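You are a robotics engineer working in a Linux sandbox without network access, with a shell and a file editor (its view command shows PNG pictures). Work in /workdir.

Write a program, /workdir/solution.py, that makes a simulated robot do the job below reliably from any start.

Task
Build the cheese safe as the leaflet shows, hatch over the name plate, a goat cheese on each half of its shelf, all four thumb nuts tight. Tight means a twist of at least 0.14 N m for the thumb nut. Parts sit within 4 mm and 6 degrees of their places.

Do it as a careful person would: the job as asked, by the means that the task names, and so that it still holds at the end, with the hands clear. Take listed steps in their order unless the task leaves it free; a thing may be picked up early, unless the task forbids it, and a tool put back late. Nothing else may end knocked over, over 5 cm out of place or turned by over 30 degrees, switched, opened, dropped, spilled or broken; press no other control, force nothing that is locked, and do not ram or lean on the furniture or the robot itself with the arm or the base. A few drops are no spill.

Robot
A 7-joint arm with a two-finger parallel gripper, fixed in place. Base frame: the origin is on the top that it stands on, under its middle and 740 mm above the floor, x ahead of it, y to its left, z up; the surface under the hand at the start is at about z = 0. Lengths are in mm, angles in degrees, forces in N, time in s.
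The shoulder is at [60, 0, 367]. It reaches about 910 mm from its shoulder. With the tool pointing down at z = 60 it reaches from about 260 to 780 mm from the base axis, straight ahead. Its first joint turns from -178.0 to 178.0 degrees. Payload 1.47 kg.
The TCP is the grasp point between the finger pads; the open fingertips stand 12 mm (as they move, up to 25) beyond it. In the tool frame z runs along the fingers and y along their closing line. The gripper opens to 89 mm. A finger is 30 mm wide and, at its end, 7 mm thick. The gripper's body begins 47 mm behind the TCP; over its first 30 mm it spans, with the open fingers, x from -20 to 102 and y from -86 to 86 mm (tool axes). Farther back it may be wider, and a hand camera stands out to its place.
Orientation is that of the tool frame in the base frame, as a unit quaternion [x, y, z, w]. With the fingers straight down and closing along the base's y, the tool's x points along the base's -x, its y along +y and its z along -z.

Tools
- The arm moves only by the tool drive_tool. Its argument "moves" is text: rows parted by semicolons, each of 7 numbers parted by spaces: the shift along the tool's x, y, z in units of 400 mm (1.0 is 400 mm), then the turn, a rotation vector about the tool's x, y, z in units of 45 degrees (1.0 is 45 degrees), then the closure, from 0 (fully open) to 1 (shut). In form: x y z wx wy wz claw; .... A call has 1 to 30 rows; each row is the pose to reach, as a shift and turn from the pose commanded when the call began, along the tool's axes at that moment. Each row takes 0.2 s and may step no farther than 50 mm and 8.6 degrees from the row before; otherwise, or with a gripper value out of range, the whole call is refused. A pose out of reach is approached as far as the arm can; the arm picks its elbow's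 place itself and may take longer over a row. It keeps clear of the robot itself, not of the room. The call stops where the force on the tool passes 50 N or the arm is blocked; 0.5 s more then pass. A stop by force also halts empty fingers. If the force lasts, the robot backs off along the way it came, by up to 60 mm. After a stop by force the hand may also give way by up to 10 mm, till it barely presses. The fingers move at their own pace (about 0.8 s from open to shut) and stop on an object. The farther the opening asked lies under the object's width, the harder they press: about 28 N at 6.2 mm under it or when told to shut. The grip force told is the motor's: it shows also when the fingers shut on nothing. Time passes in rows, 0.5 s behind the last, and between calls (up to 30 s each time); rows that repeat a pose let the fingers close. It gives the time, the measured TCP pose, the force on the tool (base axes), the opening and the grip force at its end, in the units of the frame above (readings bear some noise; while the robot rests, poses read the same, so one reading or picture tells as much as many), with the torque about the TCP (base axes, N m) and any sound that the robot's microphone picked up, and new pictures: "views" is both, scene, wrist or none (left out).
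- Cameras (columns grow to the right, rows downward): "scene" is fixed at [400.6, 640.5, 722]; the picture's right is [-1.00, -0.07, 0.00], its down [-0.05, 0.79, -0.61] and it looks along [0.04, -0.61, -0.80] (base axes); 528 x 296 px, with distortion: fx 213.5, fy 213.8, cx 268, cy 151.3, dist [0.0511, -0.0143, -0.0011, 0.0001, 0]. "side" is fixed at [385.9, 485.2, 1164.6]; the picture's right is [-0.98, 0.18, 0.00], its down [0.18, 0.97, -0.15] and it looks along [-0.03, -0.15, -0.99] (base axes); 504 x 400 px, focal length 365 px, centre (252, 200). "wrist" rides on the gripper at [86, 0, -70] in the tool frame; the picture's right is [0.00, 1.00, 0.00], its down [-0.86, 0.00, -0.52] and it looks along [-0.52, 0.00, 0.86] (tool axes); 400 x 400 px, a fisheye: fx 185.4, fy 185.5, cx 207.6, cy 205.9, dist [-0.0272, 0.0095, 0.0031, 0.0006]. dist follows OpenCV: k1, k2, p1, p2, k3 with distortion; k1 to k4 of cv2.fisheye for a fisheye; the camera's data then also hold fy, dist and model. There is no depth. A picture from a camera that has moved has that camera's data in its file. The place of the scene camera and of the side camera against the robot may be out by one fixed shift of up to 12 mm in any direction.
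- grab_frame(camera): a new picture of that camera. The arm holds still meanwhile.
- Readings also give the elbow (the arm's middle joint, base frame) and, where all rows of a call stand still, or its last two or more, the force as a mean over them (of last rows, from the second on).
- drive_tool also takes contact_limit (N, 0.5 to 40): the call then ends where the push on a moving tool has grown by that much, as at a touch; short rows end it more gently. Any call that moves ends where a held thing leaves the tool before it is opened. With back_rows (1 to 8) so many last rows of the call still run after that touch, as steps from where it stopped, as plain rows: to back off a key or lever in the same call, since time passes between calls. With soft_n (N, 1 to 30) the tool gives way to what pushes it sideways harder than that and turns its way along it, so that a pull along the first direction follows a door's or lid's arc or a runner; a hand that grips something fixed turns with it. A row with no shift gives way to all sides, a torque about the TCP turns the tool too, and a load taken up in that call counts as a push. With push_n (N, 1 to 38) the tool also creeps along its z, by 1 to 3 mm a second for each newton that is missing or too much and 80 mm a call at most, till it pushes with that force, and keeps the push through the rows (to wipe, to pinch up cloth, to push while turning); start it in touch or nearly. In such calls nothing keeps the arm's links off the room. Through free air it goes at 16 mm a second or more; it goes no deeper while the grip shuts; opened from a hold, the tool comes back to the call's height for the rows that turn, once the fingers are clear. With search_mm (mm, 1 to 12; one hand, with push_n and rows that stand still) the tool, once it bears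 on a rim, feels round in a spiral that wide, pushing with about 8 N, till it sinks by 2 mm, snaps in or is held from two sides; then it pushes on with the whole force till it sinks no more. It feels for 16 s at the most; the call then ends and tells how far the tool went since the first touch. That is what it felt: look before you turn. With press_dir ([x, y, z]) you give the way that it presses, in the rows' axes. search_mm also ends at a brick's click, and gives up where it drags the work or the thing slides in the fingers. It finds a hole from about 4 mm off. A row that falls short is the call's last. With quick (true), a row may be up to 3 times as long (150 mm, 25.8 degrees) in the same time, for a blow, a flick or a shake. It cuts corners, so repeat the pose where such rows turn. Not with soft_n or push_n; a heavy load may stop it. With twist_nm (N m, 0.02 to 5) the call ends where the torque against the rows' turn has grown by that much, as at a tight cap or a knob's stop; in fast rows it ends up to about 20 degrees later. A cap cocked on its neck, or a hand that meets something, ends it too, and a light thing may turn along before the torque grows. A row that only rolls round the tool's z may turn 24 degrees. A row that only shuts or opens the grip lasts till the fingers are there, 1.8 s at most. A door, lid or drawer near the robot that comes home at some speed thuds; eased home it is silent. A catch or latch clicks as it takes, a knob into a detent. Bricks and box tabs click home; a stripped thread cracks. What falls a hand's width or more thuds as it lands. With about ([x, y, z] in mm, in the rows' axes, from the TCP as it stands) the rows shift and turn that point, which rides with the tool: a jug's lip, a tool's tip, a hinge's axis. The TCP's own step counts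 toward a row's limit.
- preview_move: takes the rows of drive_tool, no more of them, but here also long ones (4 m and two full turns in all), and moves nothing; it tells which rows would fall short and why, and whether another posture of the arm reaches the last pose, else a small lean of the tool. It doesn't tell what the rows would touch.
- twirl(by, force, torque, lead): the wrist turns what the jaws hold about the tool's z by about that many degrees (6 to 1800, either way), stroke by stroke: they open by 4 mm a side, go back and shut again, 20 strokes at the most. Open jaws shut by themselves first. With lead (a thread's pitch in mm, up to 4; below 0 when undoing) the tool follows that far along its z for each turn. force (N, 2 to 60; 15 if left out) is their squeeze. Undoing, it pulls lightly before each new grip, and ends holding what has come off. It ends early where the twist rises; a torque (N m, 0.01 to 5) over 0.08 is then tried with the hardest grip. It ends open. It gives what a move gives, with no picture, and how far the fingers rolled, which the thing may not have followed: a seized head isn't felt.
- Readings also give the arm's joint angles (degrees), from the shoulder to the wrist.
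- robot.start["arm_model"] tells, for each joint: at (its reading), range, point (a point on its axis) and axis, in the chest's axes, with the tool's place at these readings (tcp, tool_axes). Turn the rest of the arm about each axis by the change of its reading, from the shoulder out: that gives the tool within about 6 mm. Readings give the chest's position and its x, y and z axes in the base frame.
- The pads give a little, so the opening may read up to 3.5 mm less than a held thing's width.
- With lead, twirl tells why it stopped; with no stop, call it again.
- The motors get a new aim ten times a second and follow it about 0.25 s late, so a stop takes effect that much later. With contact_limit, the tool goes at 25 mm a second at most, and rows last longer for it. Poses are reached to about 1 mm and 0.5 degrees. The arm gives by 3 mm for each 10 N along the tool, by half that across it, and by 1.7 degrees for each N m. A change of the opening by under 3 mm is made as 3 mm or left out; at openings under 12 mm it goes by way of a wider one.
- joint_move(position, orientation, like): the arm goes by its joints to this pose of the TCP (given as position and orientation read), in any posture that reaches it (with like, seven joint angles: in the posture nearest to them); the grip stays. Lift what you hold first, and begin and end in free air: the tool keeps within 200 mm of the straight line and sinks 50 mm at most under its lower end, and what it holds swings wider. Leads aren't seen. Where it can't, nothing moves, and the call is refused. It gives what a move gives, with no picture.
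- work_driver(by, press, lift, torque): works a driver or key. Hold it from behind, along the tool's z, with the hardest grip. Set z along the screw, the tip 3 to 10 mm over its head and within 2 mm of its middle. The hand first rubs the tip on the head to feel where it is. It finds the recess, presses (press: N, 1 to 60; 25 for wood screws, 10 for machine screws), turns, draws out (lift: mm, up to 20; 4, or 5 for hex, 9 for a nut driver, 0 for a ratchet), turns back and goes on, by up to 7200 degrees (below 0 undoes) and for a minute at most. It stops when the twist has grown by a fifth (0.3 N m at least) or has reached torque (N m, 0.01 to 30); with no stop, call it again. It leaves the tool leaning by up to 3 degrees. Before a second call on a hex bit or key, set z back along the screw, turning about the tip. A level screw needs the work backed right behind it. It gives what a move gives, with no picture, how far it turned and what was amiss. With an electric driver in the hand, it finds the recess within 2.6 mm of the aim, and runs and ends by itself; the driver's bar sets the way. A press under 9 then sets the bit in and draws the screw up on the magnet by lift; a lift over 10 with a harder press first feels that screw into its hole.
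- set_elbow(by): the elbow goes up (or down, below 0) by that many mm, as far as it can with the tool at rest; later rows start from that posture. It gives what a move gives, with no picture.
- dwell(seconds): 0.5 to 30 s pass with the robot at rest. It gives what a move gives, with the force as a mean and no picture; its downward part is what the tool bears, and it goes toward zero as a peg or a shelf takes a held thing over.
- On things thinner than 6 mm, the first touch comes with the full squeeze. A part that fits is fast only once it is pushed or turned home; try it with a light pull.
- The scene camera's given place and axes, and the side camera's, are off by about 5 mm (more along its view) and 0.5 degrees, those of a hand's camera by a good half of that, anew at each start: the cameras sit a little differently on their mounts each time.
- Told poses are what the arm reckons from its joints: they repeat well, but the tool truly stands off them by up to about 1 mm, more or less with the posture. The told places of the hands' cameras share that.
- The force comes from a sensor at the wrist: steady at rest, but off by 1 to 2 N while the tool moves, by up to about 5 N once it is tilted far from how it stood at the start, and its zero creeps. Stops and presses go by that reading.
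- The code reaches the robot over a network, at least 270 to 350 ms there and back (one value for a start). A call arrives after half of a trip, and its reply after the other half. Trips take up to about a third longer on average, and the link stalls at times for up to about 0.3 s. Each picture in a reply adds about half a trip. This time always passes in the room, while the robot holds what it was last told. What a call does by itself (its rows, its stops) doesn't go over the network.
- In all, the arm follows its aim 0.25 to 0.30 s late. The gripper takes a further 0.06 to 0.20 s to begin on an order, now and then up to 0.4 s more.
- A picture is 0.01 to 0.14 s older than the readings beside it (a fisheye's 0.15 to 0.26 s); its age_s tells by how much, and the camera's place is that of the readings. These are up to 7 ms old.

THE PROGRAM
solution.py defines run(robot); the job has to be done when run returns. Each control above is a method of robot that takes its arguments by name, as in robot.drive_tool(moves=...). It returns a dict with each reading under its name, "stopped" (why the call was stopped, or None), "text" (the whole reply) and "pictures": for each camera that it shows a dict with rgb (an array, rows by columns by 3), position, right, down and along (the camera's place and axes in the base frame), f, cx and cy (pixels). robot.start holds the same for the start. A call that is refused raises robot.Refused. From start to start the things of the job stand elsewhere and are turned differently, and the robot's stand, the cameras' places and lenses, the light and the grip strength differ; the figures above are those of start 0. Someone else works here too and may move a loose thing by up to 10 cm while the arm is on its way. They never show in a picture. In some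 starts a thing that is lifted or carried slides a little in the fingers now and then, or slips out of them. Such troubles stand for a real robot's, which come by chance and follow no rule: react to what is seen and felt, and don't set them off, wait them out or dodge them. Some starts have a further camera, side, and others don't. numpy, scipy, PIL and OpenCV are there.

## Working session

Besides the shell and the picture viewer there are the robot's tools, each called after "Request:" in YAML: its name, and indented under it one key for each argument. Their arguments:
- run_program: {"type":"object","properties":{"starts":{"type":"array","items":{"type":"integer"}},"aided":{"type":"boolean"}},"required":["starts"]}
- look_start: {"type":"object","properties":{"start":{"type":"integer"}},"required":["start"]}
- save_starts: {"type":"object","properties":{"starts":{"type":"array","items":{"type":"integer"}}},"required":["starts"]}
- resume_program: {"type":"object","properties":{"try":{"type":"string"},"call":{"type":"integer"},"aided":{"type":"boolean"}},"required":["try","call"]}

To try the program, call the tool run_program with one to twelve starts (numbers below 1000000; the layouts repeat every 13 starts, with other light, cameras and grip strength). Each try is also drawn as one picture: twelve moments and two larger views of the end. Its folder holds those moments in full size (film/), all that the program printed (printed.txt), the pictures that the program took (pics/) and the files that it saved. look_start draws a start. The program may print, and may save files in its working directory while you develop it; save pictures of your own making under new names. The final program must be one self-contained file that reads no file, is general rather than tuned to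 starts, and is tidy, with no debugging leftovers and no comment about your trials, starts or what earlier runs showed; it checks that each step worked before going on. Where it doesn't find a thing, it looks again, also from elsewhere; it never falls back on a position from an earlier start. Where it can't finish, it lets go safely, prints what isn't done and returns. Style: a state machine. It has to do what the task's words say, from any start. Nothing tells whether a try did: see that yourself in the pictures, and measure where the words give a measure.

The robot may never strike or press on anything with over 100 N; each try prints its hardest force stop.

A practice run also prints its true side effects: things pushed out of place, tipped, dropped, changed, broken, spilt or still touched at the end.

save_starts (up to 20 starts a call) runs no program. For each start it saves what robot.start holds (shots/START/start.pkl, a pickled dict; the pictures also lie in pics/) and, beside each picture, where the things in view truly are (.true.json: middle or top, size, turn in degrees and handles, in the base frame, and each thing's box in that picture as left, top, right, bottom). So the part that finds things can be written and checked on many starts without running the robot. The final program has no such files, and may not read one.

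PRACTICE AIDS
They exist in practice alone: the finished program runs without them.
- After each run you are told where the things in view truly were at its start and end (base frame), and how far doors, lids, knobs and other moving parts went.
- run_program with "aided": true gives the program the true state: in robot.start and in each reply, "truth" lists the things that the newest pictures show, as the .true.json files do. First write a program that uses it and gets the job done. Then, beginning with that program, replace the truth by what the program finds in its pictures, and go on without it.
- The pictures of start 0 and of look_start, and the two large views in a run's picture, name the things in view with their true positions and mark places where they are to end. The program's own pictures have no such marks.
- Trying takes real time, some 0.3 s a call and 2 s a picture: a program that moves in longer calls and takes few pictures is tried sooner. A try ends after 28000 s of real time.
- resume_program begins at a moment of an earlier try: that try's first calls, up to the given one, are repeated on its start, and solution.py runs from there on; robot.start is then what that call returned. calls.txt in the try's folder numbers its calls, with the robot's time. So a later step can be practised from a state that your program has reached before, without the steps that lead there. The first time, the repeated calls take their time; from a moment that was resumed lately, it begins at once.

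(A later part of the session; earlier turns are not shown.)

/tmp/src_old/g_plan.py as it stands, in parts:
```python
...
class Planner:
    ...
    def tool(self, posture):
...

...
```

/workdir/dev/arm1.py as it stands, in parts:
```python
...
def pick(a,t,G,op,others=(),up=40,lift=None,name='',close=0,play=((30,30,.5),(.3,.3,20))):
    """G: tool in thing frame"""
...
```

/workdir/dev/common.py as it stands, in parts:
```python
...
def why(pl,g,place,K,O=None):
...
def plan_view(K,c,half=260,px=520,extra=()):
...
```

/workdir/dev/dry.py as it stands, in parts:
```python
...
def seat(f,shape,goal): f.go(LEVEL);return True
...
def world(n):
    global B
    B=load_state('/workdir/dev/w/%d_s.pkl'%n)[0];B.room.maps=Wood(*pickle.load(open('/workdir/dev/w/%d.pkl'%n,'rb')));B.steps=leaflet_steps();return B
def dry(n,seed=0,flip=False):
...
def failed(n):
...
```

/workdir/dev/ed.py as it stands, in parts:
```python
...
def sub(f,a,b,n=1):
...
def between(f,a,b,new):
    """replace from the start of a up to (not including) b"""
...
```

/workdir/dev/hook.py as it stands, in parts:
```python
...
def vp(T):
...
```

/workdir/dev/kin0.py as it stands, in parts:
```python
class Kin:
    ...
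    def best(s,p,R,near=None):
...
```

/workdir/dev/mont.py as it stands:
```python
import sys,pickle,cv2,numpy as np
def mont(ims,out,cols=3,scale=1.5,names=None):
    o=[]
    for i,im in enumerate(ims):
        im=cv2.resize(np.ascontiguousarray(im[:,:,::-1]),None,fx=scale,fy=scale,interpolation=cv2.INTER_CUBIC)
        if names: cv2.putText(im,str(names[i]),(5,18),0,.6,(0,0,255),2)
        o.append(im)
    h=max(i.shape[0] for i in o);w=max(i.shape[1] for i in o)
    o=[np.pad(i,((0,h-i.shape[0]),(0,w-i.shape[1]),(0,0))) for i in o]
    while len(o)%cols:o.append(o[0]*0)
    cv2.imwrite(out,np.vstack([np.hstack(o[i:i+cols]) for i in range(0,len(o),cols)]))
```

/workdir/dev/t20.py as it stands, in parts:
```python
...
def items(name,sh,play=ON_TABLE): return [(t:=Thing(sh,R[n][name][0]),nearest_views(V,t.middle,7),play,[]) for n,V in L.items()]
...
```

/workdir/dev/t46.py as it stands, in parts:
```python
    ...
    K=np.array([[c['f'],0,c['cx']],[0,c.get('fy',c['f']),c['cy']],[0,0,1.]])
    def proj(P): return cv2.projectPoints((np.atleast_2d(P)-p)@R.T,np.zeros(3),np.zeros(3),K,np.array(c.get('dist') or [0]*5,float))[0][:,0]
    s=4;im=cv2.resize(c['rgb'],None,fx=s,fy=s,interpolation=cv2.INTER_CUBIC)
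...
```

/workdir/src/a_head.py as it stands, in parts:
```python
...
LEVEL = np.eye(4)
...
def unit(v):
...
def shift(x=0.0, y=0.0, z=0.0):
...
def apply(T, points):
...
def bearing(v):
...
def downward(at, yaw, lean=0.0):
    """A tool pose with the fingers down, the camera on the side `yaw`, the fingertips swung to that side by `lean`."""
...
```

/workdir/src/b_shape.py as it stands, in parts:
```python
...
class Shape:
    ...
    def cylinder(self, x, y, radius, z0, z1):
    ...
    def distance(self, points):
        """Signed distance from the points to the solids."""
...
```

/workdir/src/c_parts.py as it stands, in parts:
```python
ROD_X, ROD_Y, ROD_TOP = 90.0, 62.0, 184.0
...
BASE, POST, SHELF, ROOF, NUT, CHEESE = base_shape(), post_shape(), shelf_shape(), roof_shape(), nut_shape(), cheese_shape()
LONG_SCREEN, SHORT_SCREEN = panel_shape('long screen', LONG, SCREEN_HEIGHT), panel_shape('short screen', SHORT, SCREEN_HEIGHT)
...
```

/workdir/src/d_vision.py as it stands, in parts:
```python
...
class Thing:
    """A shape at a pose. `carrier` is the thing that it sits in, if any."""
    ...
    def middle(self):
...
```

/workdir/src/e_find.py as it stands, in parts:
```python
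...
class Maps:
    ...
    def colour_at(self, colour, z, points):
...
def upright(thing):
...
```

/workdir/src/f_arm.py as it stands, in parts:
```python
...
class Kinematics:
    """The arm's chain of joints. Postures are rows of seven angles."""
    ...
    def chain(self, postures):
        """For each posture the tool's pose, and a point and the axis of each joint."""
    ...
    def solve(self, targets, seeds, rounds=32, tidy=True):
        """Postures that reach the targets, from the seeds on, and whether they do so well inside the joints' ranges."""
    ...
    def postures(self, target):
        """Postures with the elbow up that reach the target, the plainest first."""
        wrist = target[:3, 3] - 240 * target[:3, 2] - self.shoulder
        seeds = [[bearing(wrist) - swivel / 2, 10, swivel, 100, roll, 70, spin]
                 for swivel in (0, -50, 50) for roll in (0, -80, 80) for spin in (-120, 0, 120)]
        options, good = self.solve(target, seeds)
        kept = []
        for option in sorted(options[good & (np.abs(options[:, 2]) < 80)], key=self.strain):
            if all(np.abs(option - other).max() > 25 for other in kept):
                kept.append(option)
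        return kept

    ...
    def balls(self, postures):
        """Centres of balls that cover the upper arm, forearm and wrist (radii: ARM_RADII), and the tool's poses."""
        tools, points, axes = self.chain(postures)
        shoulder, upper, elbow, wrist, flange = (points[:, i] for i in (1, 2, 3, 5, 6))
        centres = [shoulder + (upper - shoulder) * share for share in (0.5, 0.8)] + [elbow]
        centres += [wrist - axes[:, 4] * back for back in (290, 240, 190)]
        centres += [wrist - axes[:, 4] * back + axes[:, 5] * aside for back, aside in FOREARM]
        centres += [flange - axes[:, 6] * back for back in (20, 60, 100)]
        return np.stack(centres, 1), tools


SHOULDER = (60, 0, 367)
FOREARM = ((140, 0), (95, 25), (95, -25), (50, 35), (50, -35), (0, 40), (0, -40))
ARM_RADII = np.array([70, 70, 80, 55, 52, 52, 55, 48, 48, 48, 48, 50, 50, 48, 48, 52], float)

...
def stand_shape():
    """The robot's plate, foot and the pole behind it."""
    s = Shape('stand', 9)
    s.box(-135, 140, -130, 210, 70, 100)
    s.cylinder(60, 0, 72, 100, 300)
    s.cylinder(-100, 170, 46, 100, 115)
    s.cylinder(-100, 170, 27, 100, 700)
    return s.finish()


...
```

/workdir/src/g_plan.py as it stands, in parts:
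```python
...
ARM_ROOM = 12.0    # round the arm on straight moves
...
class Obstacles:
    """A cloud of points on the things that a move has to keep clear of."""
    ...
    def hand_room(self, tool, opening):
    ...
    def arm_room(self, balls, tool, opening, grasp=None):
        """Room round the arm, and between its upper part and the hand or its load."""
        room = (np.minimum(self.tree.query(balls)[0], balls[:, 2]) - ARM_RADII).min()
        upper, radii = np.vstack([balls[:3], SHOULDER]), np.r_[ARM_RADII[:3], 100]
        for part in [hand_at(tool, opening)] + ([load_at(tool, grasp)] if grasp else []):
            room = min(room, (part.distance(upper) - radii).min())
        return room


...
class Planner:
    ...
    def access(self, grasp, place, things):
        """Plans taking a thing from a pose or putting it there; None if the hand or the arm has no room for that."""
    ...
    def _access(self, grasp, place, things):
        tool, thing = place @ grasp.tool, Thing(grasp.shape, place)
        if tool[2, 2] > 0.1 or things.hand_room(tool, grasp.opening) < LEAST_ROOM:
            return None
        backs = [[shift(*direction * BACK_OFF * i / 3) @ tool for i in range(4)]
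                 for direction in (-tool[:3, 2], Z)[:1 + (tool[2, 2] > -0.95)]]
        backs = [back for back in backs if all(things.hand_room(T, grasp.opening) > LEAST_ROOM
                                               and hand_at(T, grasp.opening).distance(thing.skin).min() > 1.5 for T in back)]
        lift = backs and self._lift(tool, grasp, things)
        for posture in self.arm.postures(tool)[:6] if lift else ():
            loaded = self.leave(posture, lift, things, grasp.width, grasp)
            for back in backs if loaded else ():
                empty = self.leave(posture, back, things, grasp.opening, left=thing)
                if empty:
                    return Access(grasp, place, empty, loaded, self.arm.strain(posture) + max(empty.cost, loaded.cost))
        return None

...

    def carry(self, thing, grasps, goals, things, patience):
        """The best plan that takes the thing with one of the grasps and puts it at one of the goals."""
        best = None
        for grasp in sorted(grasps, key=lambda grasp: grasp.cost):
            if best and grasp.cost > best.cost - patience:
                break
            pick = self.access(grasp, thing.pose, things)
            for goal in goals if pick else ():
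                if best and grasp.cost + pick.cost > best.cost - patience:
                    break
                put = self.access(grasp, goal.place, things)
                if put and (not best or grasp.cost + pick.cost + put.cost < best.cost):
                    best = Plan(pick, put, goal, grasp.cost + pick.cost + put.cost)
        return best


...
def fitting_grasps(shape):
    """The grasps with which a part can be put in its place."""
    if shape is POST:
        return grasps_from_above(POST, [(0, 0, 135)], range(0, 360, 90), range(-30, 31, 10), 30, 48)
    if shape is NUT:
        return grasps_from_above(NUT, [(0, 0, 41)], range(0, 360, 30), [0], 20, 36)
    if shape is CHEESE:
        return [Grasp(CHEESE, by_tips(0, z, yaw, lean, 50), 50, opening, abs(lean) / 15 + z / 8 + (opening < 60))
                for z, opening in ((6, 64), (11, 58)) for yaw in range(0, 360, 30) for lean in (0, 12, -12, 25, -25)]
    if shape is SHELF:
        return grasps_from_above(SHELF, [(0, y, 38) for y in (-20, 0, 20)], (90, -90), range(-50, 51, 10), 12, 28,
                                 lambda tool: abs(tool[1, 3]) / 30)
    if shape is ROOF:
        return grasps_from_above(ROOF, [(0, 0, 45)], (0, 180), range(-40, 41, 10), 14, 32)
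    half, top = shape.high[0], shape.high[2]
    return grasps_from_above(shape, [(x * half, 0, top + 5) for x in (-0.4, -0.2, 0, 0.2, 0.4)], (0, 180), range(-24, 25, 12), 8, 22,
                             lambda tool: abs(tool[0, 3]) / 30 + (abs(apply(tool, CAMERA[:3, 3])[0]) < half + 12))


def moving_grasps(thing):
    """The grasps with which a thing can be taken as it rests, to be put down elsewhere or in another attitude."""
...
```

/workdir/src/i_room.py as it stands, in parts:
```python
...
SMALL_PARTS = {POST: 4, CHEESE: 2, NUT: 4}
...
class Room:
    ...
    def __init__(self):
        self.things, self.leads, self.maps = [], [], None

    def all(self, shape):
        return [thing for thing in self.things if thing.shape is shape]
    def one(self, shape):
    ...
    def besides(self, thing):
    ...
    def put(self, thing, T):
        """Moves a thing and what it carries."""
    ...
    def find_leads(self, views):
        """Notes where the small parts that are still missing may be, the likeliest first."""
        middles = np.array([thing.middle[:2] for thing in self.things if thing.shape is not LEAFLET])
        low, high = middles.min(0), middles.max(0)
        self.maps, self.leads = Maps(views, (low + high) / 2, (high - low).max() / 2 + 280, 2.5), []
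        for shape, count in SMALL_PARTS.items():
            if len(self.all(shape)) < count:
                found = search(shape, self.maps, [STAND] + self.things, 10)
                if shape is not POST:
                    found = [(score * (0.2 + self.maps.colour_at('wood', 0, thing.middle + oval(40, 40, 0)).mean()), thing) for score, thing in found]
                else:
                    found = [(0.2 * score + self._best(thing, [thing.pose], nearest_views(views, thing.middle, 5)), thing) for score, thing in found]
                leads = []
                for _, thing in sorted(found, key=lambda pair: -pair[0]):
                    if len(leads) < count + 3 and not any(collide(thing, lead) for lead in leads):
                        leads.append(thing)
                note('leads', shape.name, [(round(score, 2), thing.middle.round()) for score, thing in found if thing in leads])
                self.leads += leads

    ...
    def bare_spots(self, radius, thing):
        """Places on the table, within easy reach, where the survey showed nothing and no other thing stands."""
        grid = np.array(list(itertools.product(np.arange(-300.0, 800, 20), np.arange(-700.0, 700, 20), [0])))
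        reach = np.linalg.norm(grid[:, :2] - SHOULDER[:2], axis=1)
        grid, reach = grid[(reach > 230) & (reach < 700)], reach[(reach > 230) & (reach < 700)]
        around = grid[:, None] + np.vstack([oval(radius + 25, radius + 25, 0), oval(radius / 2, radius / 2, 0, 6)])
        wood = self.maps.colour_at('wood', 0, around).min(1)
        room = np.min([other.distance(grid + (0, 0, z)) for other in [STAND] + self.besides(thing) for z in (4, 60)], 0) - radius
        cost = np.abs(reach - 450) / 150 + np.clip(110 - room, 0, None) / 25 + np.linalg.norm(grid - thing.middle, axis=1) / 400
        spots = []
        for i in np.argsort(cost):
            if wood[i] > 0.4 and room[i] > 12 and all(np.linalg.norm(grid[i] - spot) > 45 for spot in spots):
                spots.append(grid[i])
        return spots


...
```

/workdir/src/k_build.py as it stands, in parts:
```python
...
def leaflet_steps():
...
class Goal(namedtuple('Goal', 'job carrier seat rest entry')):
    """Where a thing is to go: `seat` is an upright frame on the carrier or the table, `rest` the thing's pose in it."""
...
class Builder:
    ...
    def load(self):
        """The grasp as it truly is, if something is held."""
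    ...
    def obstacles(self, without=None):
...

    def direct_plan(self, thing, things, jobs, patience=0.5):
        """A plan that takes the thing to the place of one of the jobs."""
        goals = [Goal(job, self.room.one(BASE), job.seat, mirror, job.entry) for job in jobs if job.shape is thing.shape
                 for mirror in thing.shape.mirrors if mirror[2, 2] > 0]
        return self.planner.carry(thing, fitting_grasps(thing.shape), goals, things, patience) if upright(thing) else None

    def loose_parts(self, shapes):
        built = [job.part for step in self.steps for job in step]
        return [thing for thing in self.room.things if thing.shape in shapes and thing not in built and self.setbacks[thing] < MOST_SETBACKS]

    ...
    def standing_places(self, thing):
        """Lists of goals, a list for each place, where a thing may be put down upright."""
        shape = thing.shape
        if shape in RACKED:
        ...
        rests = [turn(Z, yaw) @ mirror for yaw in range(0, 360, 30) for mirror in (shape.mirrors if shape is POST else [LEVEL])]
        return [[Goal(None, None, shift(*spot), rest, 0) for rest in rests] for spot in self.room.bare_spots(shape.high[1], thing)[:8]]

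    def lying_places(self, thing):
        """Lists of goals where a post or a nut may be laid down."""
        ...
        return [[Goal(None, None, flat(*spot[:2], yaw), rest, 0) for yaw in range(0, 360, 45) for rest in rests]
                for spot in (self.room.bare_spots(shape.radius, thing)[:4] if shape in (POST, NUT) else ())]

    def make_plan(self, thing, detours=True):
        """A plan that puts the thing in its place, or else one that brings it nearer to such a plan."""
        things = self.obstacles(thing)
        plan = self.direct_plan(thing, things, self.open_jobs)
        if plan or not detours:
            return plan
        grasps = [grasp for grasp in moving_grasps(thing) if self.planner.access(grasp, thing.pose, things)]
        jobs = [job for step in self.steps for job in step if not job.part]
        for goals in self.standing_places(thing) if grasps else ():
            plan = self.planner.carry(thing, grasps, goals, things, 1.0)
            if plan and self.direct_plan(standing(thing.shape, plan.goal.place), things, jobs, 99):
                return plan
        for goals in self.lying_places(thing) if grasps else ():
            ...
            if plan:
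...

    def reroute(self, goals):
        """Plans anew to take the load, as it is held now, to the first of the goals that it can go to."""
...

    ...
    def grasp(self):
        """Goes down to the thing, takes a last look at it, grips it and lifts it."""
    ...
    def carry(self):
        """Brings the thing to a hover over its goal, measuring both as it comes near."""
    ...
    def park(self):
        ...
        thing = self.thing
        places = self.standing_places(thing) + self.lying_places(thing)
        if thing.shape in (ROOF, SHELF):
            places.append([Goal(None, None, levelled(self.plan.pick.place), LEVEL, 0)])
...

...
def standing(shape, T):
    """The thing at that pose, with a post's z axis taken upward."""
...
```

```bash
cd /workdir && sed -i "s/np.array(c.get('dist') or \[0\]\*5,float)/np.array(c['dist'] if 'dist' in c and c['dist'] is not None else [0]*5,float)/" dev/t46.py && python dev/t46.py && echo ok
```

```text
/workdir/dev/t46.py:11: RuntimeWarning: invalid value encountered in cast
  u=(proj(b+r*(a*np.cos(t)+e*np.sin(t)))*s).astype(np.int32);cv2.polylines(im,[u],False,(255,0,0),1,cv2.LINE_AA);U.append(u)
Traceback (most recent call last):
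  File "/workdir/dev/t46.py", line 13, in <module>
    ims.append(cv2.resize(im,None,fx=480/max(im.shape),fy=480/max(im.shape),interpolation=cv2.INTER_AREA))
               ~~~~~~~~~~^^^^^^^^^^^^^^^^^^^^^^^^^^^^^^^^^^^^^^^^^^^^^^^^^^^^^^^^^^^^^^^^^^^^^^^^^^^^^^^^
cv2.error: OpenCV(4.12.0) /io/opencv/modules/imgproc/src/resize.cpp:4208: error: (-215:Assertion failed) !ssize.empty() in function 'resize'
```

```bash
cd /workdir && cat > dev/t46.py <<'E'
exec(open('/workdir/dev/common.py').read())
ims=[]
for n,cam in ((0,'scene'),(0,'side'),(1,'scene'),(3,'scene'),(5,'scene'),(9,'scene')):
    S=pickle.load(open('shots/%d/start.pkl'%n,'rb'));k=Kinematics(S);c=S['pictures'][cam];R=np.array([c['right'],c['down'],c['along']]);p=np.array(c['position'])
    K=np.array([[c['f'],0,c['cx']],[0,c.get('fy',c['f']),c['cy']],[0,0,1.]])
    def proj(P): return cv2.projectPoints((np.atleast_2d(P)-p)@R.T,np.zeros(3),np.zeros(3),K,np.array(c['dist'] if 'dist' in c and c['dist'] is not None else [0]*5,float))[0][:,0]
    s=4;im=cv2.resize(c['rgb'],None,fx=s,fy=s,interpolation=cv2.INTER_CUBIC)
    B=np.vstack([k.balls(S['joint angles'])[0][0],SHOULDER,(60,0,160)]);U=[]
    for b,r in zip(B,np.r_[ARM_RADII,100,72]):
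        d=unit(b-p);a=unit(np.cross(d,Z));e=np.cross(d,a);t=np.linspace(0,6.3,40)[:,None]
        u=(proj(b+r*(a*np.cos(t)+e*np.sin(t)))*s)
        if not np.isfinite(u).all() or np.abs(u).max()>1e4: continue
        u=u.astype(np.int32);cv2.polylines(im,[u],False,(255,0,0),1,cv2.LINE_AA);U.append(u)
    U=np.vstack(U);lo=np.maximum(U.min(0)-20,0);hi=U.max(0)+20;im=im[lo[1]:hi[1],lo[0]:hi[0]]
    if im.size: ims.append(cv2.resize(im,None,fx=480/max(im.shape),fy=480/max(im.shape),interpolation=cv2.INTER_AREA))
mont(ims,'v/a.png',3,1)
E
python dev/t46.py && echo ok
```

```text
ok
```

View /workdir/v/a.png

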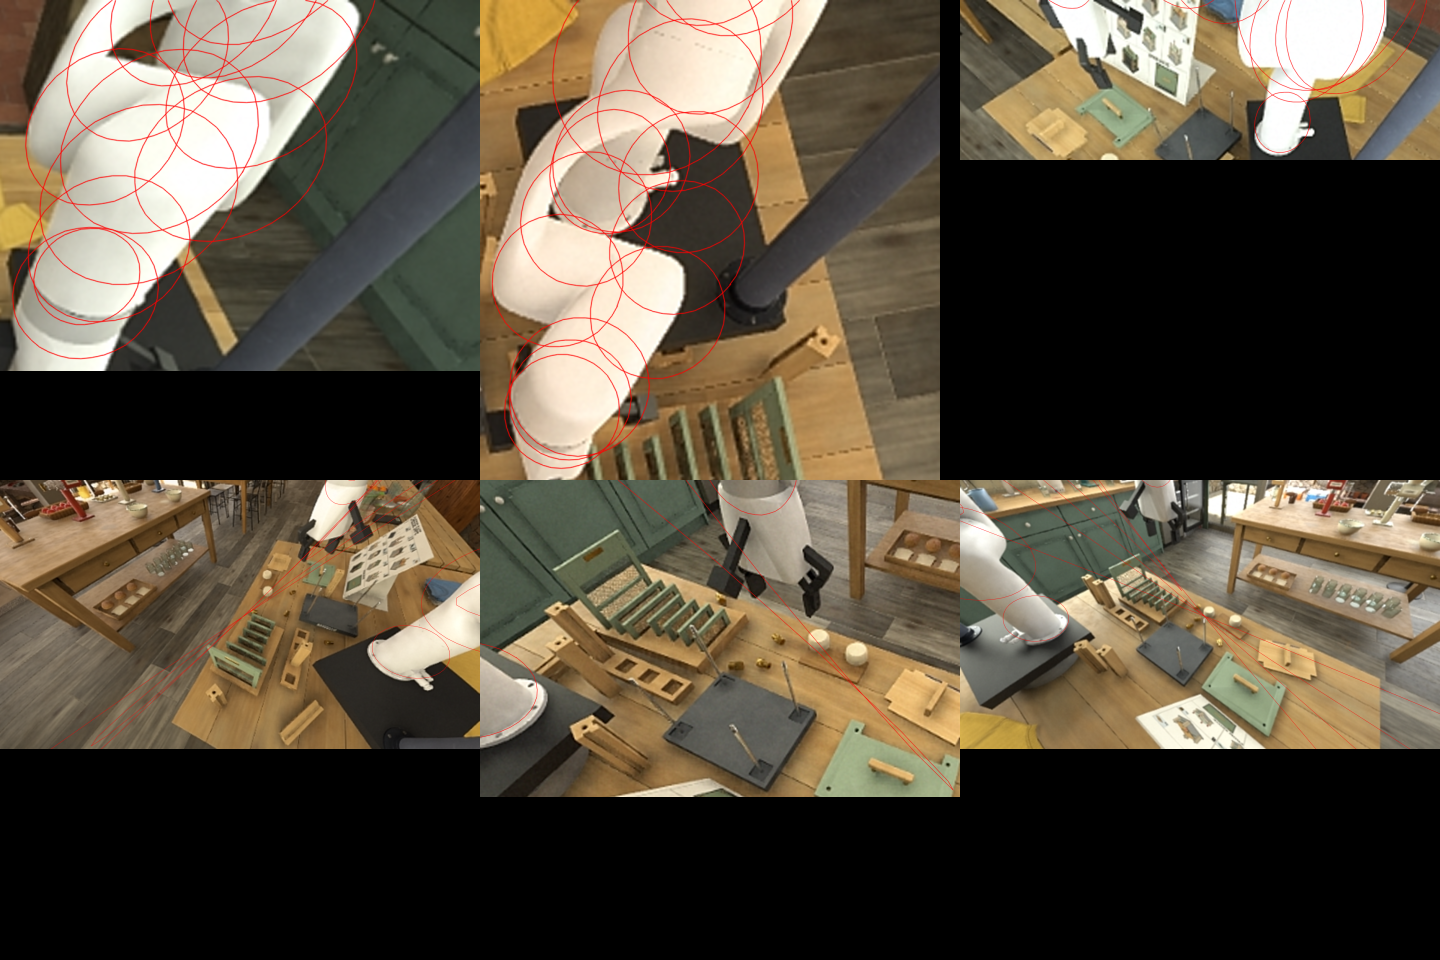

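```bash
cd /workdir && cat dev/ed.py && python - <<'E'
exec(open('dev/ed.py').read())
sub('src/f_arm.py',"""        centres = [shoulder + (upper - shoulder) * share for share in (0.5, 0.8)] + [elbow]
""","""        centres = [shoulder + axes[:, 1] * aside for aside in (-48, 0, 48)]
        centres += [shoulder + (upper - shoulder) * share for share in (0.25, 0.5, 0.8)] + [elbow]
""")
sub('src/f_arm.py',"ARM_RADII = np.array([70, 70, 80, 55,","ARM_RADII = np.array([56, 58, 56, 64, 62, 62, 76, 55,")
sub('src/f_arm.py',"cover the upper arm, forearm and wrist","cover the shoulder, upper arm, forearm and wrist")
sub('src/f_arm.py',"    s.cylinder(60, 0, 72, 100, 300)\n","    s.cylinder(60, 0, 66, 100, 125)\n    s.cylinder(60, 0, 58, 100, 300)\n")
sub('src/g_plan.py',"""        room = (np.minimum(self.tree.query(balls)[0], balls[:, 2]) - ARM_RADII).min()
        upper, radii = np.vstack([balls[:3], SHOULDER]), np.r_[ARM_RADII[:3], 100]
""","""        room = (np.minimum(self.tree.query(balls[4:])[0], balls[4:, 2]) - ARM_RADII[4:]).min()
        upper, radii = balls[:7], ARM_RADII[:7]
        room = min(room, (np.linalg.norm(balls[-10:, None] - upper[:4], axis=2) - ARM_RADII[-10:, None] - radii[:4]).min())
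""")
sub('src/g_plan.py',"range(0, 360, 90), range(-30, 31, 10), 30, 48)","range(0, 360, 90), range(-50, 51, 10), 30, 48)")
E
(OMP_NUM_THREADS=1 python dev/dry.py 1 4 8 7 > /tmp/a.txt 2>&1 & OMP_NUM_THREADS=1 python dev/dry.py 3 9 10 2,0,1 > /tmp/b.txt 2>&1; wait); cat /tmp/a.txt /tmp/b.txt
```

```text
import sys
def sub(f,a,b,n=1):
    p='/workdir/src/'+f+'.py';s=open(p).read()
    assert s.count(a)>=1,(f,a[:60])
    assert n!=1 or s.count(a)==1,(f,'ambiguous',a[:60])
    open(p,'w').write(s.replace(a,b))
def between(f,a,b,new):
    """replace from the start of a up to (not including) b"""
    p='/workdir/src/'+f+'.py';s=open(p).read()
    assert s.count(a)==1,(f,s.count(a),a[:60]);i=s.index(a);j=s.index(b,i+len(a)) if b else len(s)
    open(p,'w').write(s[:i]+new+s[j:])
no part of this step can be taken
1 cpu 20 post1.6 >post3.8 post1.7 >post3.4 post2.7 LEFT ['back left post']
4 cpu 77 post7.0 post6.6 post1.4 post3.0 shor4.2 shor4.4 long8.3 >shel6.5 shel1.1 chee2.4 chee3.2 shor0.4 shor0.4 >long1.3 long1.0 roof0.0 >nut5.0 >nut4.5 nut2.2 >nut4.6 >nut4.4 nut1.0 >nut4.9 >nut8.4 nut2.2 >nut4.7 >nut4.5 nut2.5 hatc1.8 LEFT []
no part of this step can be taken
8 cpu 25 post1.1 post1.2 post1.3 post2.9 shor4.7 shor7.3 LEFT ['lower back screen']
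no part of this step can be taken
7 cpu 81 post1.4 post3.5 >post2.0 post1.2 >post2.5 post1.6 shor4.4 shor4.9 long8.1 >shel4.3 shel2.3 chee2.5 chee2.4 shor0.2 shor0.4 >long1.3 long0.7 roof0.0 >nut4.3 >nut6.0 nut0.3 >nut3.6 >nut3.7 >nut3.6 >nut3.6 >nut3.6 >nut3.6 >nut3.6 >nut3.6 >nut3.6 >nut5.1 nut0.3 >nut4.6 nut0.7 LEFT ['back left nut']
no part of this step can be taken
3 cpu 207 post1.1 post1.5 post3.2 >post3.9 >post3.5 >post3.8 >post3.8 >post3.8 >post3.8 >post3.8 >post3.8 >post3.8 LEFT ['front right post']
9 cpu 55 post2.7 post2.0 post3.7 post2.5 shor4.1 shor4.2 long8.5 >shel6.5 shel0.6 chee2.9 chee2.1 shor0.3 shor0.4 >long1.3 long1.0 roof0.4 >nut4.2 nut0.4 >nut4.0 nut0.4 >nut5.0 nut0.6 >nut3.9 >nut3.8 nut0.7 hatc1.8 LEFT []
no part of this step can be taken
10 cpu 72 post1.1 post1.1 post1.3 post2.4 shor4.5 shor5.1 long9.2 >shel6.4 shel0.8 chee2.7 chee2.5 shor0.4 shor0.7 >long1.3 long1.1 roof0.8 >nut6.0 >nut4.3 >nut4.1 >nut4.1 >nut4.1 >nut4.1 >nut4.1 >nut4.1 >nut4.1 >nut4.0 >nut4.7 nut0.2 >nut3.9 nut0.3 >nut4.8 nut0.3 LEFT ['back left nut']
no part of this step can be taken
2 cpu 53 post1.9 post1.1 post1.1 post1.7 shor4.7 shor5.0 long8.1 shel2.5 chee1.7 chee1.8 shor0.3 shor0.5 >long1.8 long0.8 roof0.0 >nut4.2 >nut5.9 nut0.3 >nut4.1 >nut3.7 >nut3.6 >nut3.6 >nut3.6 >nut3.6 >nut3.6 >nut3.6 >nut3.6 >nut4.8 nut0.2 >nut4.8 nut0.6 LEFT ['back left nut']Traceback (most recent call last):
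  File "<stdin>", line 2, in <module>
  File "<string>", line 3, in sub
FileNotFoundError: [Errno 2] No such file or directory: '/workdir/src/src/f_arm.py.py'
```

```bash
cd /workdir && python - <<'E'
exec(open('dev/ed.py').read())
sub('f_arm',"""        centres = [shoulder + (upper - shoulder) * share for share in (0.5, 0.8)] + [elbow]
""","""        centres = [shoulder + axes[:, 1] * aside for aside in (-48, 0, 48)]
        centres += [shoulder + (upper - shoulder) * share for share in (0.25, 0.5, 0.8)] + [elbow]
""")
sub('f_arm',"ARM_RADII = np.array([70, 70, 80, 55,","ARM_RADII = np.array([56, 58, 56, 64, 62, 62, 76, 55,")
sub('f_arm',"cover the upper arm, forearm and wrist","cover the shoulder, upper arm, forearm and wrist")
sub('f_arm',"    s.cylinder(60, 0, 72, 100, 300)\n","    s.cylinder(60, 0, 66, 100, 125)\n    s.cylinder(60, 0, 58, 100, 300)\n")
sub('g_plan',"""        room = (np.minimum(self.tree.query(balls)[0], balls[:, 2]) - ARM_RADII).min()
        upper, radii = np.vstack([balls[:3], SHOULDER]), np.r_[ARM_RADII[:3], 100]
""","""        room = (np.minimum(self.tree.query(balls[4:])[0], balls[4:, 2]) - ARM_RADII[4:]).min()
        upper, radii = balls[:7], ARM_RADII[:7]
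        room = min(room, (np.linalg.norm(balls[-10:, None] - upper[:4], axis=2) - ARM_RADII[-10:, None] - radii[:4]).min())
""")
sub('g_plan',"range(0, 360, 90), range(-30, 31, 10), 30, 48)","range(0, 360, 90), range(-50, 51, 10), 30, 48)")
sub('g_plan','''    def carry(self, thing, grasps, goals, things, patience):
        """The best plan that takes the thing with one of the grasps and puts it at one of the goals."""''','''    def carry(self, thing, grasps, goals, things, patience, useful=lambda goal: True):
        """The best plan that takes the thing with one of the grasps and puts it at one of the useful goals."""''')
sub('g_plan',"if put and (not best or grasp.cost + pick.cost + put.cost < best.cost):","if put and (not best or grasp.cost + pick.cost + put.cost < best.cost) and useful(goal):")
between('k_build','    def direct_plan(','    def loose_parts','''    def goals(self, shape, jobs):
        return [Goal(job, self.room.one(BASE), job.seat, mirror, job.entry) for job in jobs if job.shape is shape and not job.part
                for mirror in shape.mirrors if mirror[2, 2] > 0]

    def direct_plan(self, thing, things, goals, patience=0.5):
        return self.planner.carry(thing, fitting_grasps(thing.shape), goals, things, patience) if upright(thing) else None

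    def detour(self, thing, things, goals, twice):
        """A plan that stands the thing where it has a direct plan to the goals, or that lays it down to that end."""
        shape = thing.shape
        grasps = [grasp for grasp in moving_grasps(thing) if self.planner.access(grasp, thing.pose, things)]
        options = [(self.standing_places, lambda goal: self.direct_plan(standing(shape, goal.place), things, goals, 99))]
        if twice:
            options.append((self.lying_places, lambda goal: self.detour(Thing(shape, goal.place), things, goals, False)))
        for places, useful in options if grasps else ():
            for place in places(thing)[:8 if twice else 3]:
                plan = self.planner.carry(thing, grasps, place, things, 1.0 if twice else 99, useful)
                if plan:
                    return plan
        return None

''')
between('k_build','    def make_plan(','    def reroute','''    def make_plan(self, thing, detours=True):
        """A plan that puts the thing in its place, or else one that brings it nearer to such a plan."""
        things, shape = self.obstacles(thing), thing.shape
        plan = self.direct_plan(thing, things, self.goals(shape, self.open_jobs))
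        if plan or not detours:
            return plan
        goals = self.goals(shape, self.open_jobs) or self.goals(shape, itertools.chain(*self.steps))
        if any(self.planner.access(grasp, goal.place, things) for grasp in fitting_grasps(shape) for goal in goals):
            return self.detour(thing, things, goals, True)
        return None

''')
sub('k_build',"for spot in self.room.bare_spots(shape.high[1], thing)[:8]]","for spot in self.room.bare_spots(shape.high[1], thing)]")
sub('k_build',"(self.room.bare_spots(shape.radius, thing)[:4] if","(self.room.bare_spots(shape.radius, thing) if")
sub('k_build',"        places = self.standing_places(thing) + self.lying_places(thing)\n","        places = self.standing_places(thing)[:8] + self.lying_places(thing)[:4]\n")
sub('i_room',"""        self.things, self.leads, self.maps = [], [], None
""","""        self.things, self.leads, self.maps = [], [], None
        self.covers = []  # the things that hide the table in the maps
""")
sub('i_room',"""        for shape, count in SMALL_PARTS.items():
            if len(self.all(shape)) < count:""","""        self.covers = [Thing(thing.shape, thing.pose) for thing in self.things if thing.shape in (ROOF, SHELF) and not thing.carrier]
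        for shape, count in SMALL_PARTS.items():
            if len(self.all(shape)) < count:""")
sub('i_room',"""        wood = self.maps.colour_at('wood', 0, around).min(1)
""","""        wood = np.max([self.maps.colour_at('wood', 0, around)] + [cover.distance(around) < 25 for cover in self.covers], 0).min(1)
""")
sub('i_room',"""            if wood[i] > 0.4 and room[i] > 12 and all(""","""            if wood[i] > 0.4 and room[i] > 12 and len(spots) < 8 and all(""")
E
sed -i "s/B.steps=leaflet_steps();return B/B.steps=leaflet_steps();B.room.covers=[Thing(t.shape,t.pose) for t in B.room.things if t.shape in (ROOF,SHELF)];return B/" dev/dry.py
sed -i 's/places(thing)\[:8 if twice else 3\]/places(thing)[:None if twice else 3]/; s/self.standing_places(thing)\[:8\] + self.lying_places(thing)\[:4\]/self.standing_places(thing) + self.lying_places(thing)/' src/k_build.py
(OMP_NUM_THREADS=1 timeout 550 python dev/dry.py 1 8 7 4 > /tmp/a.txt 2>&1 & OMP_NUM_THREADS=1 timeout 550 python dev/dry.py 3 10 2,0,1 9 > /tmp/b.txt 2>&1; wait); cat /tmp/a.txt /tmp/b.txt
```

```text
no part of this step can be taken
1 cpu 20 post1.6 >post3.8 post1.7 >post3.4 post2.7 LEFT ['back left post']
no part of this step can be taken
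8 cpu 25 post1.1 post1.2 post1.3 post2.9 shor4.7 shor7.0 LEFT ['lower back screen']
7 cpu 106 post3.5 post1.4 >post2.0 post1.2 >post2.5 post1.6 shor4.4 shor4.9 long8.1 >shel4.3 shel2.5 chee2.5 chee2.4 shor0.2 shor0.4 >long1.3 long0.7 roof0.0 >nut4.2 >nut4.6 nut0.4 >nut3.6 >nut5.1 nut0.0 >nut4.6 nut0.7 >nut5.1 nut0.5 hatc1.8 LEFT []
4 cpu 147 post7.0 post2.3 post4.0 post1.4 shor4.2 shor4.4 long8.3 >shel6.5 shel1.1 chee2.4 chee3.2 shor0.4 shor0.4 >long1.3 long1.0 roof0.0 >nut4.5 >nut6.1 nut2.2 >nut4.6 >nut4.4 nut1.0 >nut4.9 >nut6.1 nut2.2 >nut4.7 >nut4.5 nut2.5 hatc1.8 LEFT []
no part of this step can be taken
3 cpu 75 post1.1 post1.5 post3.2 >post2.3 post4.6 shor4.6 shor6.8 long6.8 shel1.2 chee3.4 chee3.0 shor0.3 shor1.8 >long1.9 long0.8 roof0.5 >nut4.9 nut0.8 >nut4.6 nut0.2 >nut4.4 nut1.4 LEFT ['front right nut']
10 cpu 103 post1.1 post1.1 post1.3 post2.4 shor4.5 shor5.1 long9.2 >shel6.0 shel0.8 chee2.7 chee2.5 shor0.4 shor0.7 >long1.3 long1.1 roof0.8 >nut5.1 >nut5.5 nut0.4 >nut4.2 >nut4.9 nut0.4 >nut3.9 nut0.3 >nut4.8 nut0.4 hatc1.8 LEFT []
2 cpu 71 post1.9 post1.1 post1.1 post1.7 shor4.7 shor5.0 long8.1 shel2.5 chee1.7 chee1.8 shor0.3 shor0.5 >long1.8 long0.8 roof0.0 >nut4.1 >nut6.6 nut0.3 >nut4.0 >nut5.9 nut0.0 >nut4.8 nut0.7 >nut4.8 nut0.3 hatc1.8 LEFT []
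9 cpu 70 post3.6 post3.1 post2.0 post2.5 shor4.1 shor4.2 long8.5 >shel6.5 shel0.6 chee2.9 chee2.1 shor0.3 shor0.4 >long1.3 long1.0 roof0.4 >nut4.2 nut0.4 >nut4.0 nut0.4 >nut5.0 nut0.5 >nut3.9 >nut3.8 nut0.7 hatc1.8 LEFT []
```

```bash
cd /workdir && cat > dev/t47.py <<'E'
exec(open('/workdir/dev/dry.py').read())
for n in (3,1):
    b=failed(n);k=b.arm.kinematics;print(k.low,k.high)
    base=b.room.one(BASE);K=[t for t in b.room.things]
    O=Obstacles(K);rng=np.random.default_rng(0)
    a,c=((1,-1) if n==3 else (-1,1))
    p=apply(base.pose,(a*ROD_X,c*ROD_Y,216));print(n,p)
    R=[]
    for yaw in range(0,360,30):
        T=downward(p,yaw);S=rng.uniform(np.maximum(k.low,-175),np.minimum(k.high,220),(150,7));S[:,3]=rng.uniform(100,200,150)
        q,ok=k.solve(T,S,60)
        for qq in q[ok]:
            R.append((O.arm_room(k.balls(qq)[0][0],T,36),O.hand_room(T,36),yaw,qq.round()))
    R.sort(key=lambda r:-r[0])
    seen=[]
    for r in R:
        if all(np.abs(r[3][:6]-s[:6]).max()>25 for s in seen):
            seen.append(r[3]);print('%.0f %.0f'%r[:2],r[2],r[3])
        if len(seen)>12: break
E
python dev/t47.py
```

```text
[-175. -116. -175.   24. -175.  -95. -175.] [175. 118. 175. 181. 175. 178. 175.]
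3 [208.43 -56.96 216.12]
34 18 330 [   8.  -23.  -22.  158.  168.  -44. -153.]
34 18 300 [ -50.  -23.   21.  158. -168.  -44. -159.]
26 18 300 [ 119.   26. -151.  159. -163.  -45. -166.]
14 18 60 [ -77.  -32.   40.  160. -154.  -48.   60.]
13 18 330 [  39.  -33.  -42.  160.  151.  -50. -128.]
13 18 330 [  93.   37. -135.  161. -147.  -52.  140.]
12 18 240 [-155.   27.  147.  159.  160.  -46.  -51.]
8 18 330 [-103.  -51.   52.  164. -136.  -62.  122.]
8 18 0 [-126.   44.  130.  163.  141.  -57. -142.]
6 18 330 [  65.   68. -123.  167. -127.  -76.  106.]
6 18 0 [  74.  -70.  -57.  167.  126.  -77. -117.]
0 18 300 [-105.   71.  122.  167.  125.  -79.  -56.]
[-175. -116. -175.   24. -175.  -95. -175.] [175. 118. 175. 181. 175. 178. 175.]
1 [186.33 -79.07 215.67]
25 18 0 [ -3. -26. -21. 160. 167. -45. 167.]
24 18 30 [ -60.  -25.   20.  160. -168.  -45.  100.]
8 18 330 [  94.   33. -144.  162. -155.  -49.  139.]
6 18 330 [  28.  -36.  -40.  162.  151.  -51. -137.]
3 18 240 [-158.   33.  143.  162.  154.  -49.  -52.]
1 18 330 [-102.  -43.   45.  164. -144.  -55.  122.]
-1 18 0 [-132.   52.  130.  166.  137.  -62. -144.]
-1 18 330 [  66.   53. -129.  166. -136.  -63.  108.]
-3 18 0 [-127.  -70.   55.  169. -127.  -77.   63.]
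-5 7 180 [ 55. -60. -53. 167. 132. -69.  44.]
```

```bash
cd /workdir && python - <<'E'
exec(open('dev/ed.py').read())
sub('f_arm',"""        options, good = self.solve(target, seeds)
""","""        if np.linalg.norm((target[:3, 3] - self.shoulder)[:2]) < 260:  # so near, the wrist may have to turn over
            seeds += [[bearing(wrist) - side * 25, -20, side * 20, 155, -side * 160, -45, spin] for side in (1, -1) for spin in (-120, 0, 120)]
        options, good = self.solve(target, seeds)
""")
sub('g_plan',"""        for posture in self.arm.postures(tool)[:6] if lift else ():
""","""        postures = (q for q in (self.arm.postures(tool) if lift else ())
                    if things.arm_room(self.arm.balls(q)[0][0], tool, grasp.opening) > ARM_ROOM)
        for posture in itertools.islice(postures, 5):
""")
E
python - <<'E'
import pickle
S=pickle.load(open('/workdir/shots/0/start.pkl','rb'));print(S['arm_model']['range'])
E
(OMP_NUM_THREADS=1 timeout 550 python dev/dry.py 1 8  > /tmp/a.txt 2>&1 & OMP_NUM_THREADS=1 timeout 550 python dev/dry.py 3  > /tmp/b.txt 2>&1; wait); cat /tmp/a.txt /tmp/b.txt
```

```text
[[-175.0, 175.0], [-116.0, 118.0], [-175.0, 175.0], [-3.0, 181.0], [-175.0, 175.0], [-95.0, 178.0], [-175.0, 175.0]]
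no part of this step can be taken
1 cpu 41 >post11.4 post1.1 post2.1 >post3.8 post2.7 >post3.4 post9.7 shor5.1 shor7.0 LEFT ['lower back screen']
no part of this step can be taken
8 cpu 26 post1.1 post1.2 post1.3 post2.9 shor4.7 shor7.0 LEFT ['lower back screen']
3 cpu 86 post1.1 post1.5 post3.2 >post2.3 post4.6 shor4.6 shor6.8 long6.8 shel1.2 chee3.4 chee3.0 shor0.3 shor1.8 >long1.9 long0.8 roof0.5 >nut4.9 nut0.8 >nut4.6 nut0.2 >nut4.4 nut1.4 >nut4.8 nut4.0 hatc2.5 LEFT []
```

```bash
cd /workdir && cat > dev/t48.py <<'E'
exec(open('/workdir/dev/dry.py').read())
ims=[]
for n in (1,8):
    b=failed(n);pl=b.planner;base=b.room.one(BASE)
    for th in b.loose_parts([LONG_SCREEN]):
        K=b.room.besides(th);O=Obstacles(K)
        print(n,th.middle.round(),'pick',Counter(why(pl,g,th.pose,K,O) for g in fitting_grasps(th.shape)))
    th=b.loose_parts([LONG_SCREEN])[0];K=b.room.besides(th);O=Obstacles(K)
    for goal in b.goals(LONG_SCREEN,b.open_jobs):
        print(' put',goal.place[:3,3].round(),Counter(why(pl,g,goal.place,K,O) for g in fitting_grasps(th.shape)))
    G=fitting_grasps(th.shape)
    for i,g in enumerate(G):
        w=[why(pl,g,th.pose,K,O)]+[why(pl,g,goal.place,K,O) for goal in b.goals(LONG_SCREEN,b.open_jobs)]
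        if 'ok' in w[1:] or (w[0]=='ok' and i%3==0): print('   ',vp(g.tool)[:3],round(math.degrees(math.asin(g.tool[0,2]))),g.tool[0,0]>0,w)
    ims.append(plan_view(b.room.things,(200,0),560,700))
mont(ims,'v/a.png',2,1)
E
python dev/t48.py
```

```text
1 [282. 304.  39.] pick Counter({'ok': 50})
1 [254. 332.  39.] pick Counter({'hatch': 50})
 put [247. -12.  25.] Counter({'base': 29, 'post': 20, 'arm': 1})
 put [247. -12.  25.] Counter({'base': 29, 'post': 20, 'arm': 1})
    [-31.44   0.    71.  ] -24 True ['ok', 'base', 'base']
    [-31.44   0.    71.  ] 12 True ['ok', 'base', 'base']
    [-31.44   0.    71.  ] 12 False ['ok', 'base', 'base']
    [-31.44   0.    71.  ] -24 False ['ok', 'base', 'arm']
    [-15.72   0.    71.  ] 0 True ['ok', 'post', 'base']
    [-15.72   0.    71.  ] 24 False ['ok', 'post', 'post']
    [-15.72   0.    71.  ] -12 False ['ok', 'base', 'base']
    [ 0.  0. 71.] -12 True ['ok', 'post', 'post']
    [ 0.  0. 71.] 24 True ['ok', 'post', 'post']
    [ 0.  0. 71.] 0 False ['ok', 'base', 'base']
    [15.72  0.   71.  ] -24 True ['ok', 'post', 'post']
    [15.72  0.   71.  ] 12 True ['ok', 'base', 'base']
    [15.72  0.   71.  ] 12 False ['ok', 'base', 'base']
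    [15.72  0.   71.  ] -24 False ['ok', 'base', 'base']
    [31.44  0.   71.  ] 0 True ['ok', 'post', 'post']
    [31.44  0.   71.  ] 24 False ['ok', 'base', 'base']
    [31.44  0.   71.  ] -12 False ['ok', 'base', 'base']
8 [331. 305.  39.] pick Counter({'ok': 50})
8 [303. 333.  39.] pick Counter({'hatch': 50})
 put [314. -73.  25.] Counter({'base': 29, 'post': 20, 'loaded': 1})
 put [314. -73.  25.] Counter({'base': 29, 'post': 20, 'loaded': 1})
    [-31.44   0.    71.  ] -24 True ['ok', 'base', 'base']
    [-31.44   0.    71.  ] 12 True ['ok', 'base', 'base']
    [-31.44   0.    71.  ] 12 False ['ok', 'base', 'base']
    [-31.44   0.    71.  ] -24 False ['ok', 'base', 'loaded']
    [-15.72   0.    71.  ] 0 True ['ok', 'post', 'base']
    [-15.72   0.    71.  ] 24 False ['ok', 'post', 'post']
    [-15.72   0.    71.  ] -12 False ['ok', 'base', 'base']
    [ 0.  0. 71.] -12 True ['ok', 'post', 'post']
    [ 0.  0. 71.] 24 True ['ok', 'post', 'post']
    [ 0.  0. 71.] 0 False ['ok', 'base', 'base']
    [15.72  0.   71.  ] -24 True ['ok', 'post', 'post']
    [15.72  0.   71.  ] 12 True ['ok', 'base', 'base']
    [15.72  0.   71.  ] 12 False ['ok', 'base', 'base']
    [15.72  0.   71.  ] -24 False ['ok', 'base', 'base']
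    [31.44  0.   71.  ] 0 True ['ok', 'post', 'post']
    [31.44  0.   71.  ] 24 False ['ok', 'base', 'base']
    [31.44  0.   71.  ] -12 False ['ok', 'base', 'base']
```

```bash
cd /workdir && cat > dev/t49.py <<'E'
exec(open('/workdir/dev/common.py').read())
J=leaflet_steps();K=[Thing(BASE,LEVEL)]+[Thing(j.shape,j.seat) for j in J[0]]
K=[Thing(k.shape,shift(500,0,0)@k.pose) for k in K];O=Obstacles(K)
for job in J[1][:2]:
  for up in (5,12):
    print(job.name,up)
    print('     ',np.arange(-45,46,5))
    for x in range(-50,51,10):
        print('%5d'%x,np.array([O.hand_room(shift(500)@job.seat@downward((x,0,66+up),0,l),22) for l in range(-45,46,5)]).round().astype(int))
E
python dev/t49.py
```

```text
lower back screen 5
      [-45 -40 -35 -30 -25 -20 -15 -10  -5   0   5  10  15  20  25  30  35  40  45]
  -50 [-14 -14 -14 -14 -11  -9  -6  -2   1  -3  -6 -14 -20 -22 -22 -22 -18 -14 -14]
  -40 [-14 -14 -14 -14 -14 -14 -13  -7  -4  -3  -7  -5 -12 -21 -26 -27 -27 -20 -20]
  -30 [-16 -16 -16 -16 -16 -14 -14 -14 -10  -6  -6 -11  -8 -11 -20 -29 -32 -25 -27]
  -20 [-20 -14 -14 -14 -16 -16 -16 -14 -14  -9   0  -4 -12 -10 -11 -21 -30 -33 -29]
  -10 [-27 -16 -14 -14 -14 -14 -15 -16 -16 -14  -8  -1  -3 -11 -11 -13 -22 -32 -34]
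    0 [-35 -24 -13  -8 -10 -14 -14 -16 -16 -16 -14 -10  -2  -5 -11 -12 -14 -25 -34]
   10 [-34 -31 -21 -13  -8  -8  -8 -13 -14 -13 -16 -13  -5   1  -7 -12 -11 -17 -28]
   20 [-30 -34 -29 -20 -11  -7  -8  -8  -9  -9 -10 -14  -7   1   2  -7  -8 -12 -21]
   30 [-27 -27 -33 -28 -19 -10  -4  -8  -3  -5  -3  -7  -9  -3   5   1  -4  -8 -14]
   40 [-20 -20 -27 -28 -25 -19 -11  -3  -2   2  -1   2  -4  -6   1   8   2   0  -7]
   50 [-13 -13 -20 -23 -23 -22 -20 -12  -7  -2   2   4   4   0  -2   2   1  -1  -1]
lower back screen 12
      [-45 -40 -35 -30 -25 -20 -15 -10  -5   0   5  10  15  20  25  30  35  40  45]
  -50 [-14 -14 -14 -14 -11 -10  -6  -1   4  -1  -6 -11 -14 -15 -16 -16 -15 -14 -14]
  -40 [-15 -14 -14 -14 -14 -14 -14  -6  -4   2   0  -4 -10 -17 -20 -21 -21 -20 -15]
  -30 [-16 -16 -16 -16 -16 -14 -14 -14  -9  -2  -1  -5  -8  -9 -17 -24 -27 -27 -22]
  -20 [-15 -14 -14 -14 -16 -16 -16 -14 -12  -4   2  -3 -11  -9  -8 -17 -26 -32 -28]
  -10 [-23 -14 -14 -14 -14 -14 -16 -16 -16 -14  -8  -2  -1 -10 -12 -10 -18 -28 -35]
    0 [-30 -19  -9  -9 -10 -13 -14 -16 -16 -16 -13  -4   5  -1 -10 -12 -12 -20 -31]
   10 [-34 -27 -17 -10  -8  -8  -8 -13 -10 -13 -14  -6   2   4  -4  -8 -12 -13 -24]
   20 [-29 -31 -25 -16  -7  -6  -7  -4  -9  -3 -10  -8   0   7   5  -4  -9 -12 -16]
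   30 [-22 -27 -27 -24 -16  -8  -4  -1   0  -2   0  -6  -3   4  11   5  -5  -8  -9]
   40 [-15 -21 -22 -22 -21 -17  -9  -3   2   5   4   4  -2   1   7  10   4  -1  -5]
   50 [-14 -15 -16 -17 -16 -16 -14 -11  -7  -2   3   6   5   2   1   1   1   0  -2]
lower left screen 5
      [-45 -40 -35 -30 -25 -20 -15 -10  -5   0   5  10  15  20  25  30  35  40  45]
  -50 [-20 -15 -14 -15 -15 -15 -15 -15 -14 -13 -14 -14 -14 -13 -13 -12 -11 -10 -10]
  -40 [-27 -15 -14 -14 -14 -14 -15 -15 -15 -13 -15 -16 -16 -16 -15 -14 -14 -13 -12]
  -30 [-34 -23 -12  -9 -12 -14 -14 -16 -16 -15 -15 -17 -19 -19 -19 -18 -14 -13 -13]
  -20 [-35 -31 -20 -11  -8  -7 -10 -14 -15 -14 -15 -13 -20 -23 -24 -23 -21 -14 -14]
  -10 [-31 -35 -28 -19 -12  -7  -7  -7 -11  -9 -12 -14 -10 -18 -26 -28 -28 -21 -21]
    0 [-28 -28 -33 -27 -18  -9  -4  -7  -3  -7  -3 -12 -10  -9 -18 -27 -33 -28 -28]
   10 [-21 -21 -28 -28 -26 -18 -10  -3  -2   2  -3  -2 -11 -12 -12 -19 -28 -35 -31]
   20 [-14 -14 -21 -23 -24 -23 -20 -11  -5   0   4   3  -1 -10 -12 -11 -20 -31 -35]
   30 [-13 -13 -14 -18 -19 -19 -19 -17 -13 -10  -5  -2  -3  -6 -10 -12 -12 -23 -34]
   40 [-12 -13 -14 -14 -15 -16 -16 -16 -15 -13 -13 -10  -5  -4  -5 -10 -10 -15 -27]
   50 [-10 -10 -11 -12 -13 -13 -14 -14 -14 -13 -14 -13 -12  -9  -7  -5  -8 -11 -20]
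lower left screen 12
      [-45 -40 -35 -30 -25 -20 -15 -10  -5   0   5  10  15  20  25  30  35  40  45]
  -50 [-15 -15 -15 -15 -15 -15 -15 -15 -13 -13 -13 -14 -13 -13 -13 -13 -12 -11 -10]
  -40 [-22 -14 -14 -14 -14 -14 -16 -15 -15 -13 -13 -13 -13 -14 -13 -13 -13 -14 -12]
  -30 [-29 -18 -10 -10 -12 -14 -14 -16 -15 -15 -13 -11 -12 -14 -14 -14 -14 -14 -14]
  -20 [-34 -26 -16  -8  -7  -7 -10 -14 -10 -14 -14 -10 -14 -16 -17 -17 -17 -16 -14]
  -10 [-30 -32 -24 -15  -6  -7  -7  -6  -9  -4 -11  -8  -8 -16 -20 -22 -23 -22 -16]
    0 [-23 -28 -28 -24 -15  -7  -5  -1  -1  -2  -1  -7 -10  -7 -15 -24 -28 -28 -23]
   10 [-16 -22 -23 -22 -20 -16  -8  -1   4   3   4  -1  -9 -12  -7 -15 -24 -32 -30]
   20 [-14 -16 -17 -17 -17 -16 -14 -10  -6   0   5   8   1  -8 -12 -11 -16 -26 -34]
   30 [-14 -14 -14 -14 -14 -14 -13 -11 -12 -10  -5  -1  -3  -4  -8 -11 -12 -18 -29]
   40 [-11 -14 -13 -13 -13 -14 -13 -13 -13 -13 -14  -9  -4  -4  -4  -8 -11 -12 -22]
   50 [-10 -11 -12 -13 -13 -13 -13 -14 -13 -13 -13 -14 -14  -9  -6  -4  -8 -12 -15]
```

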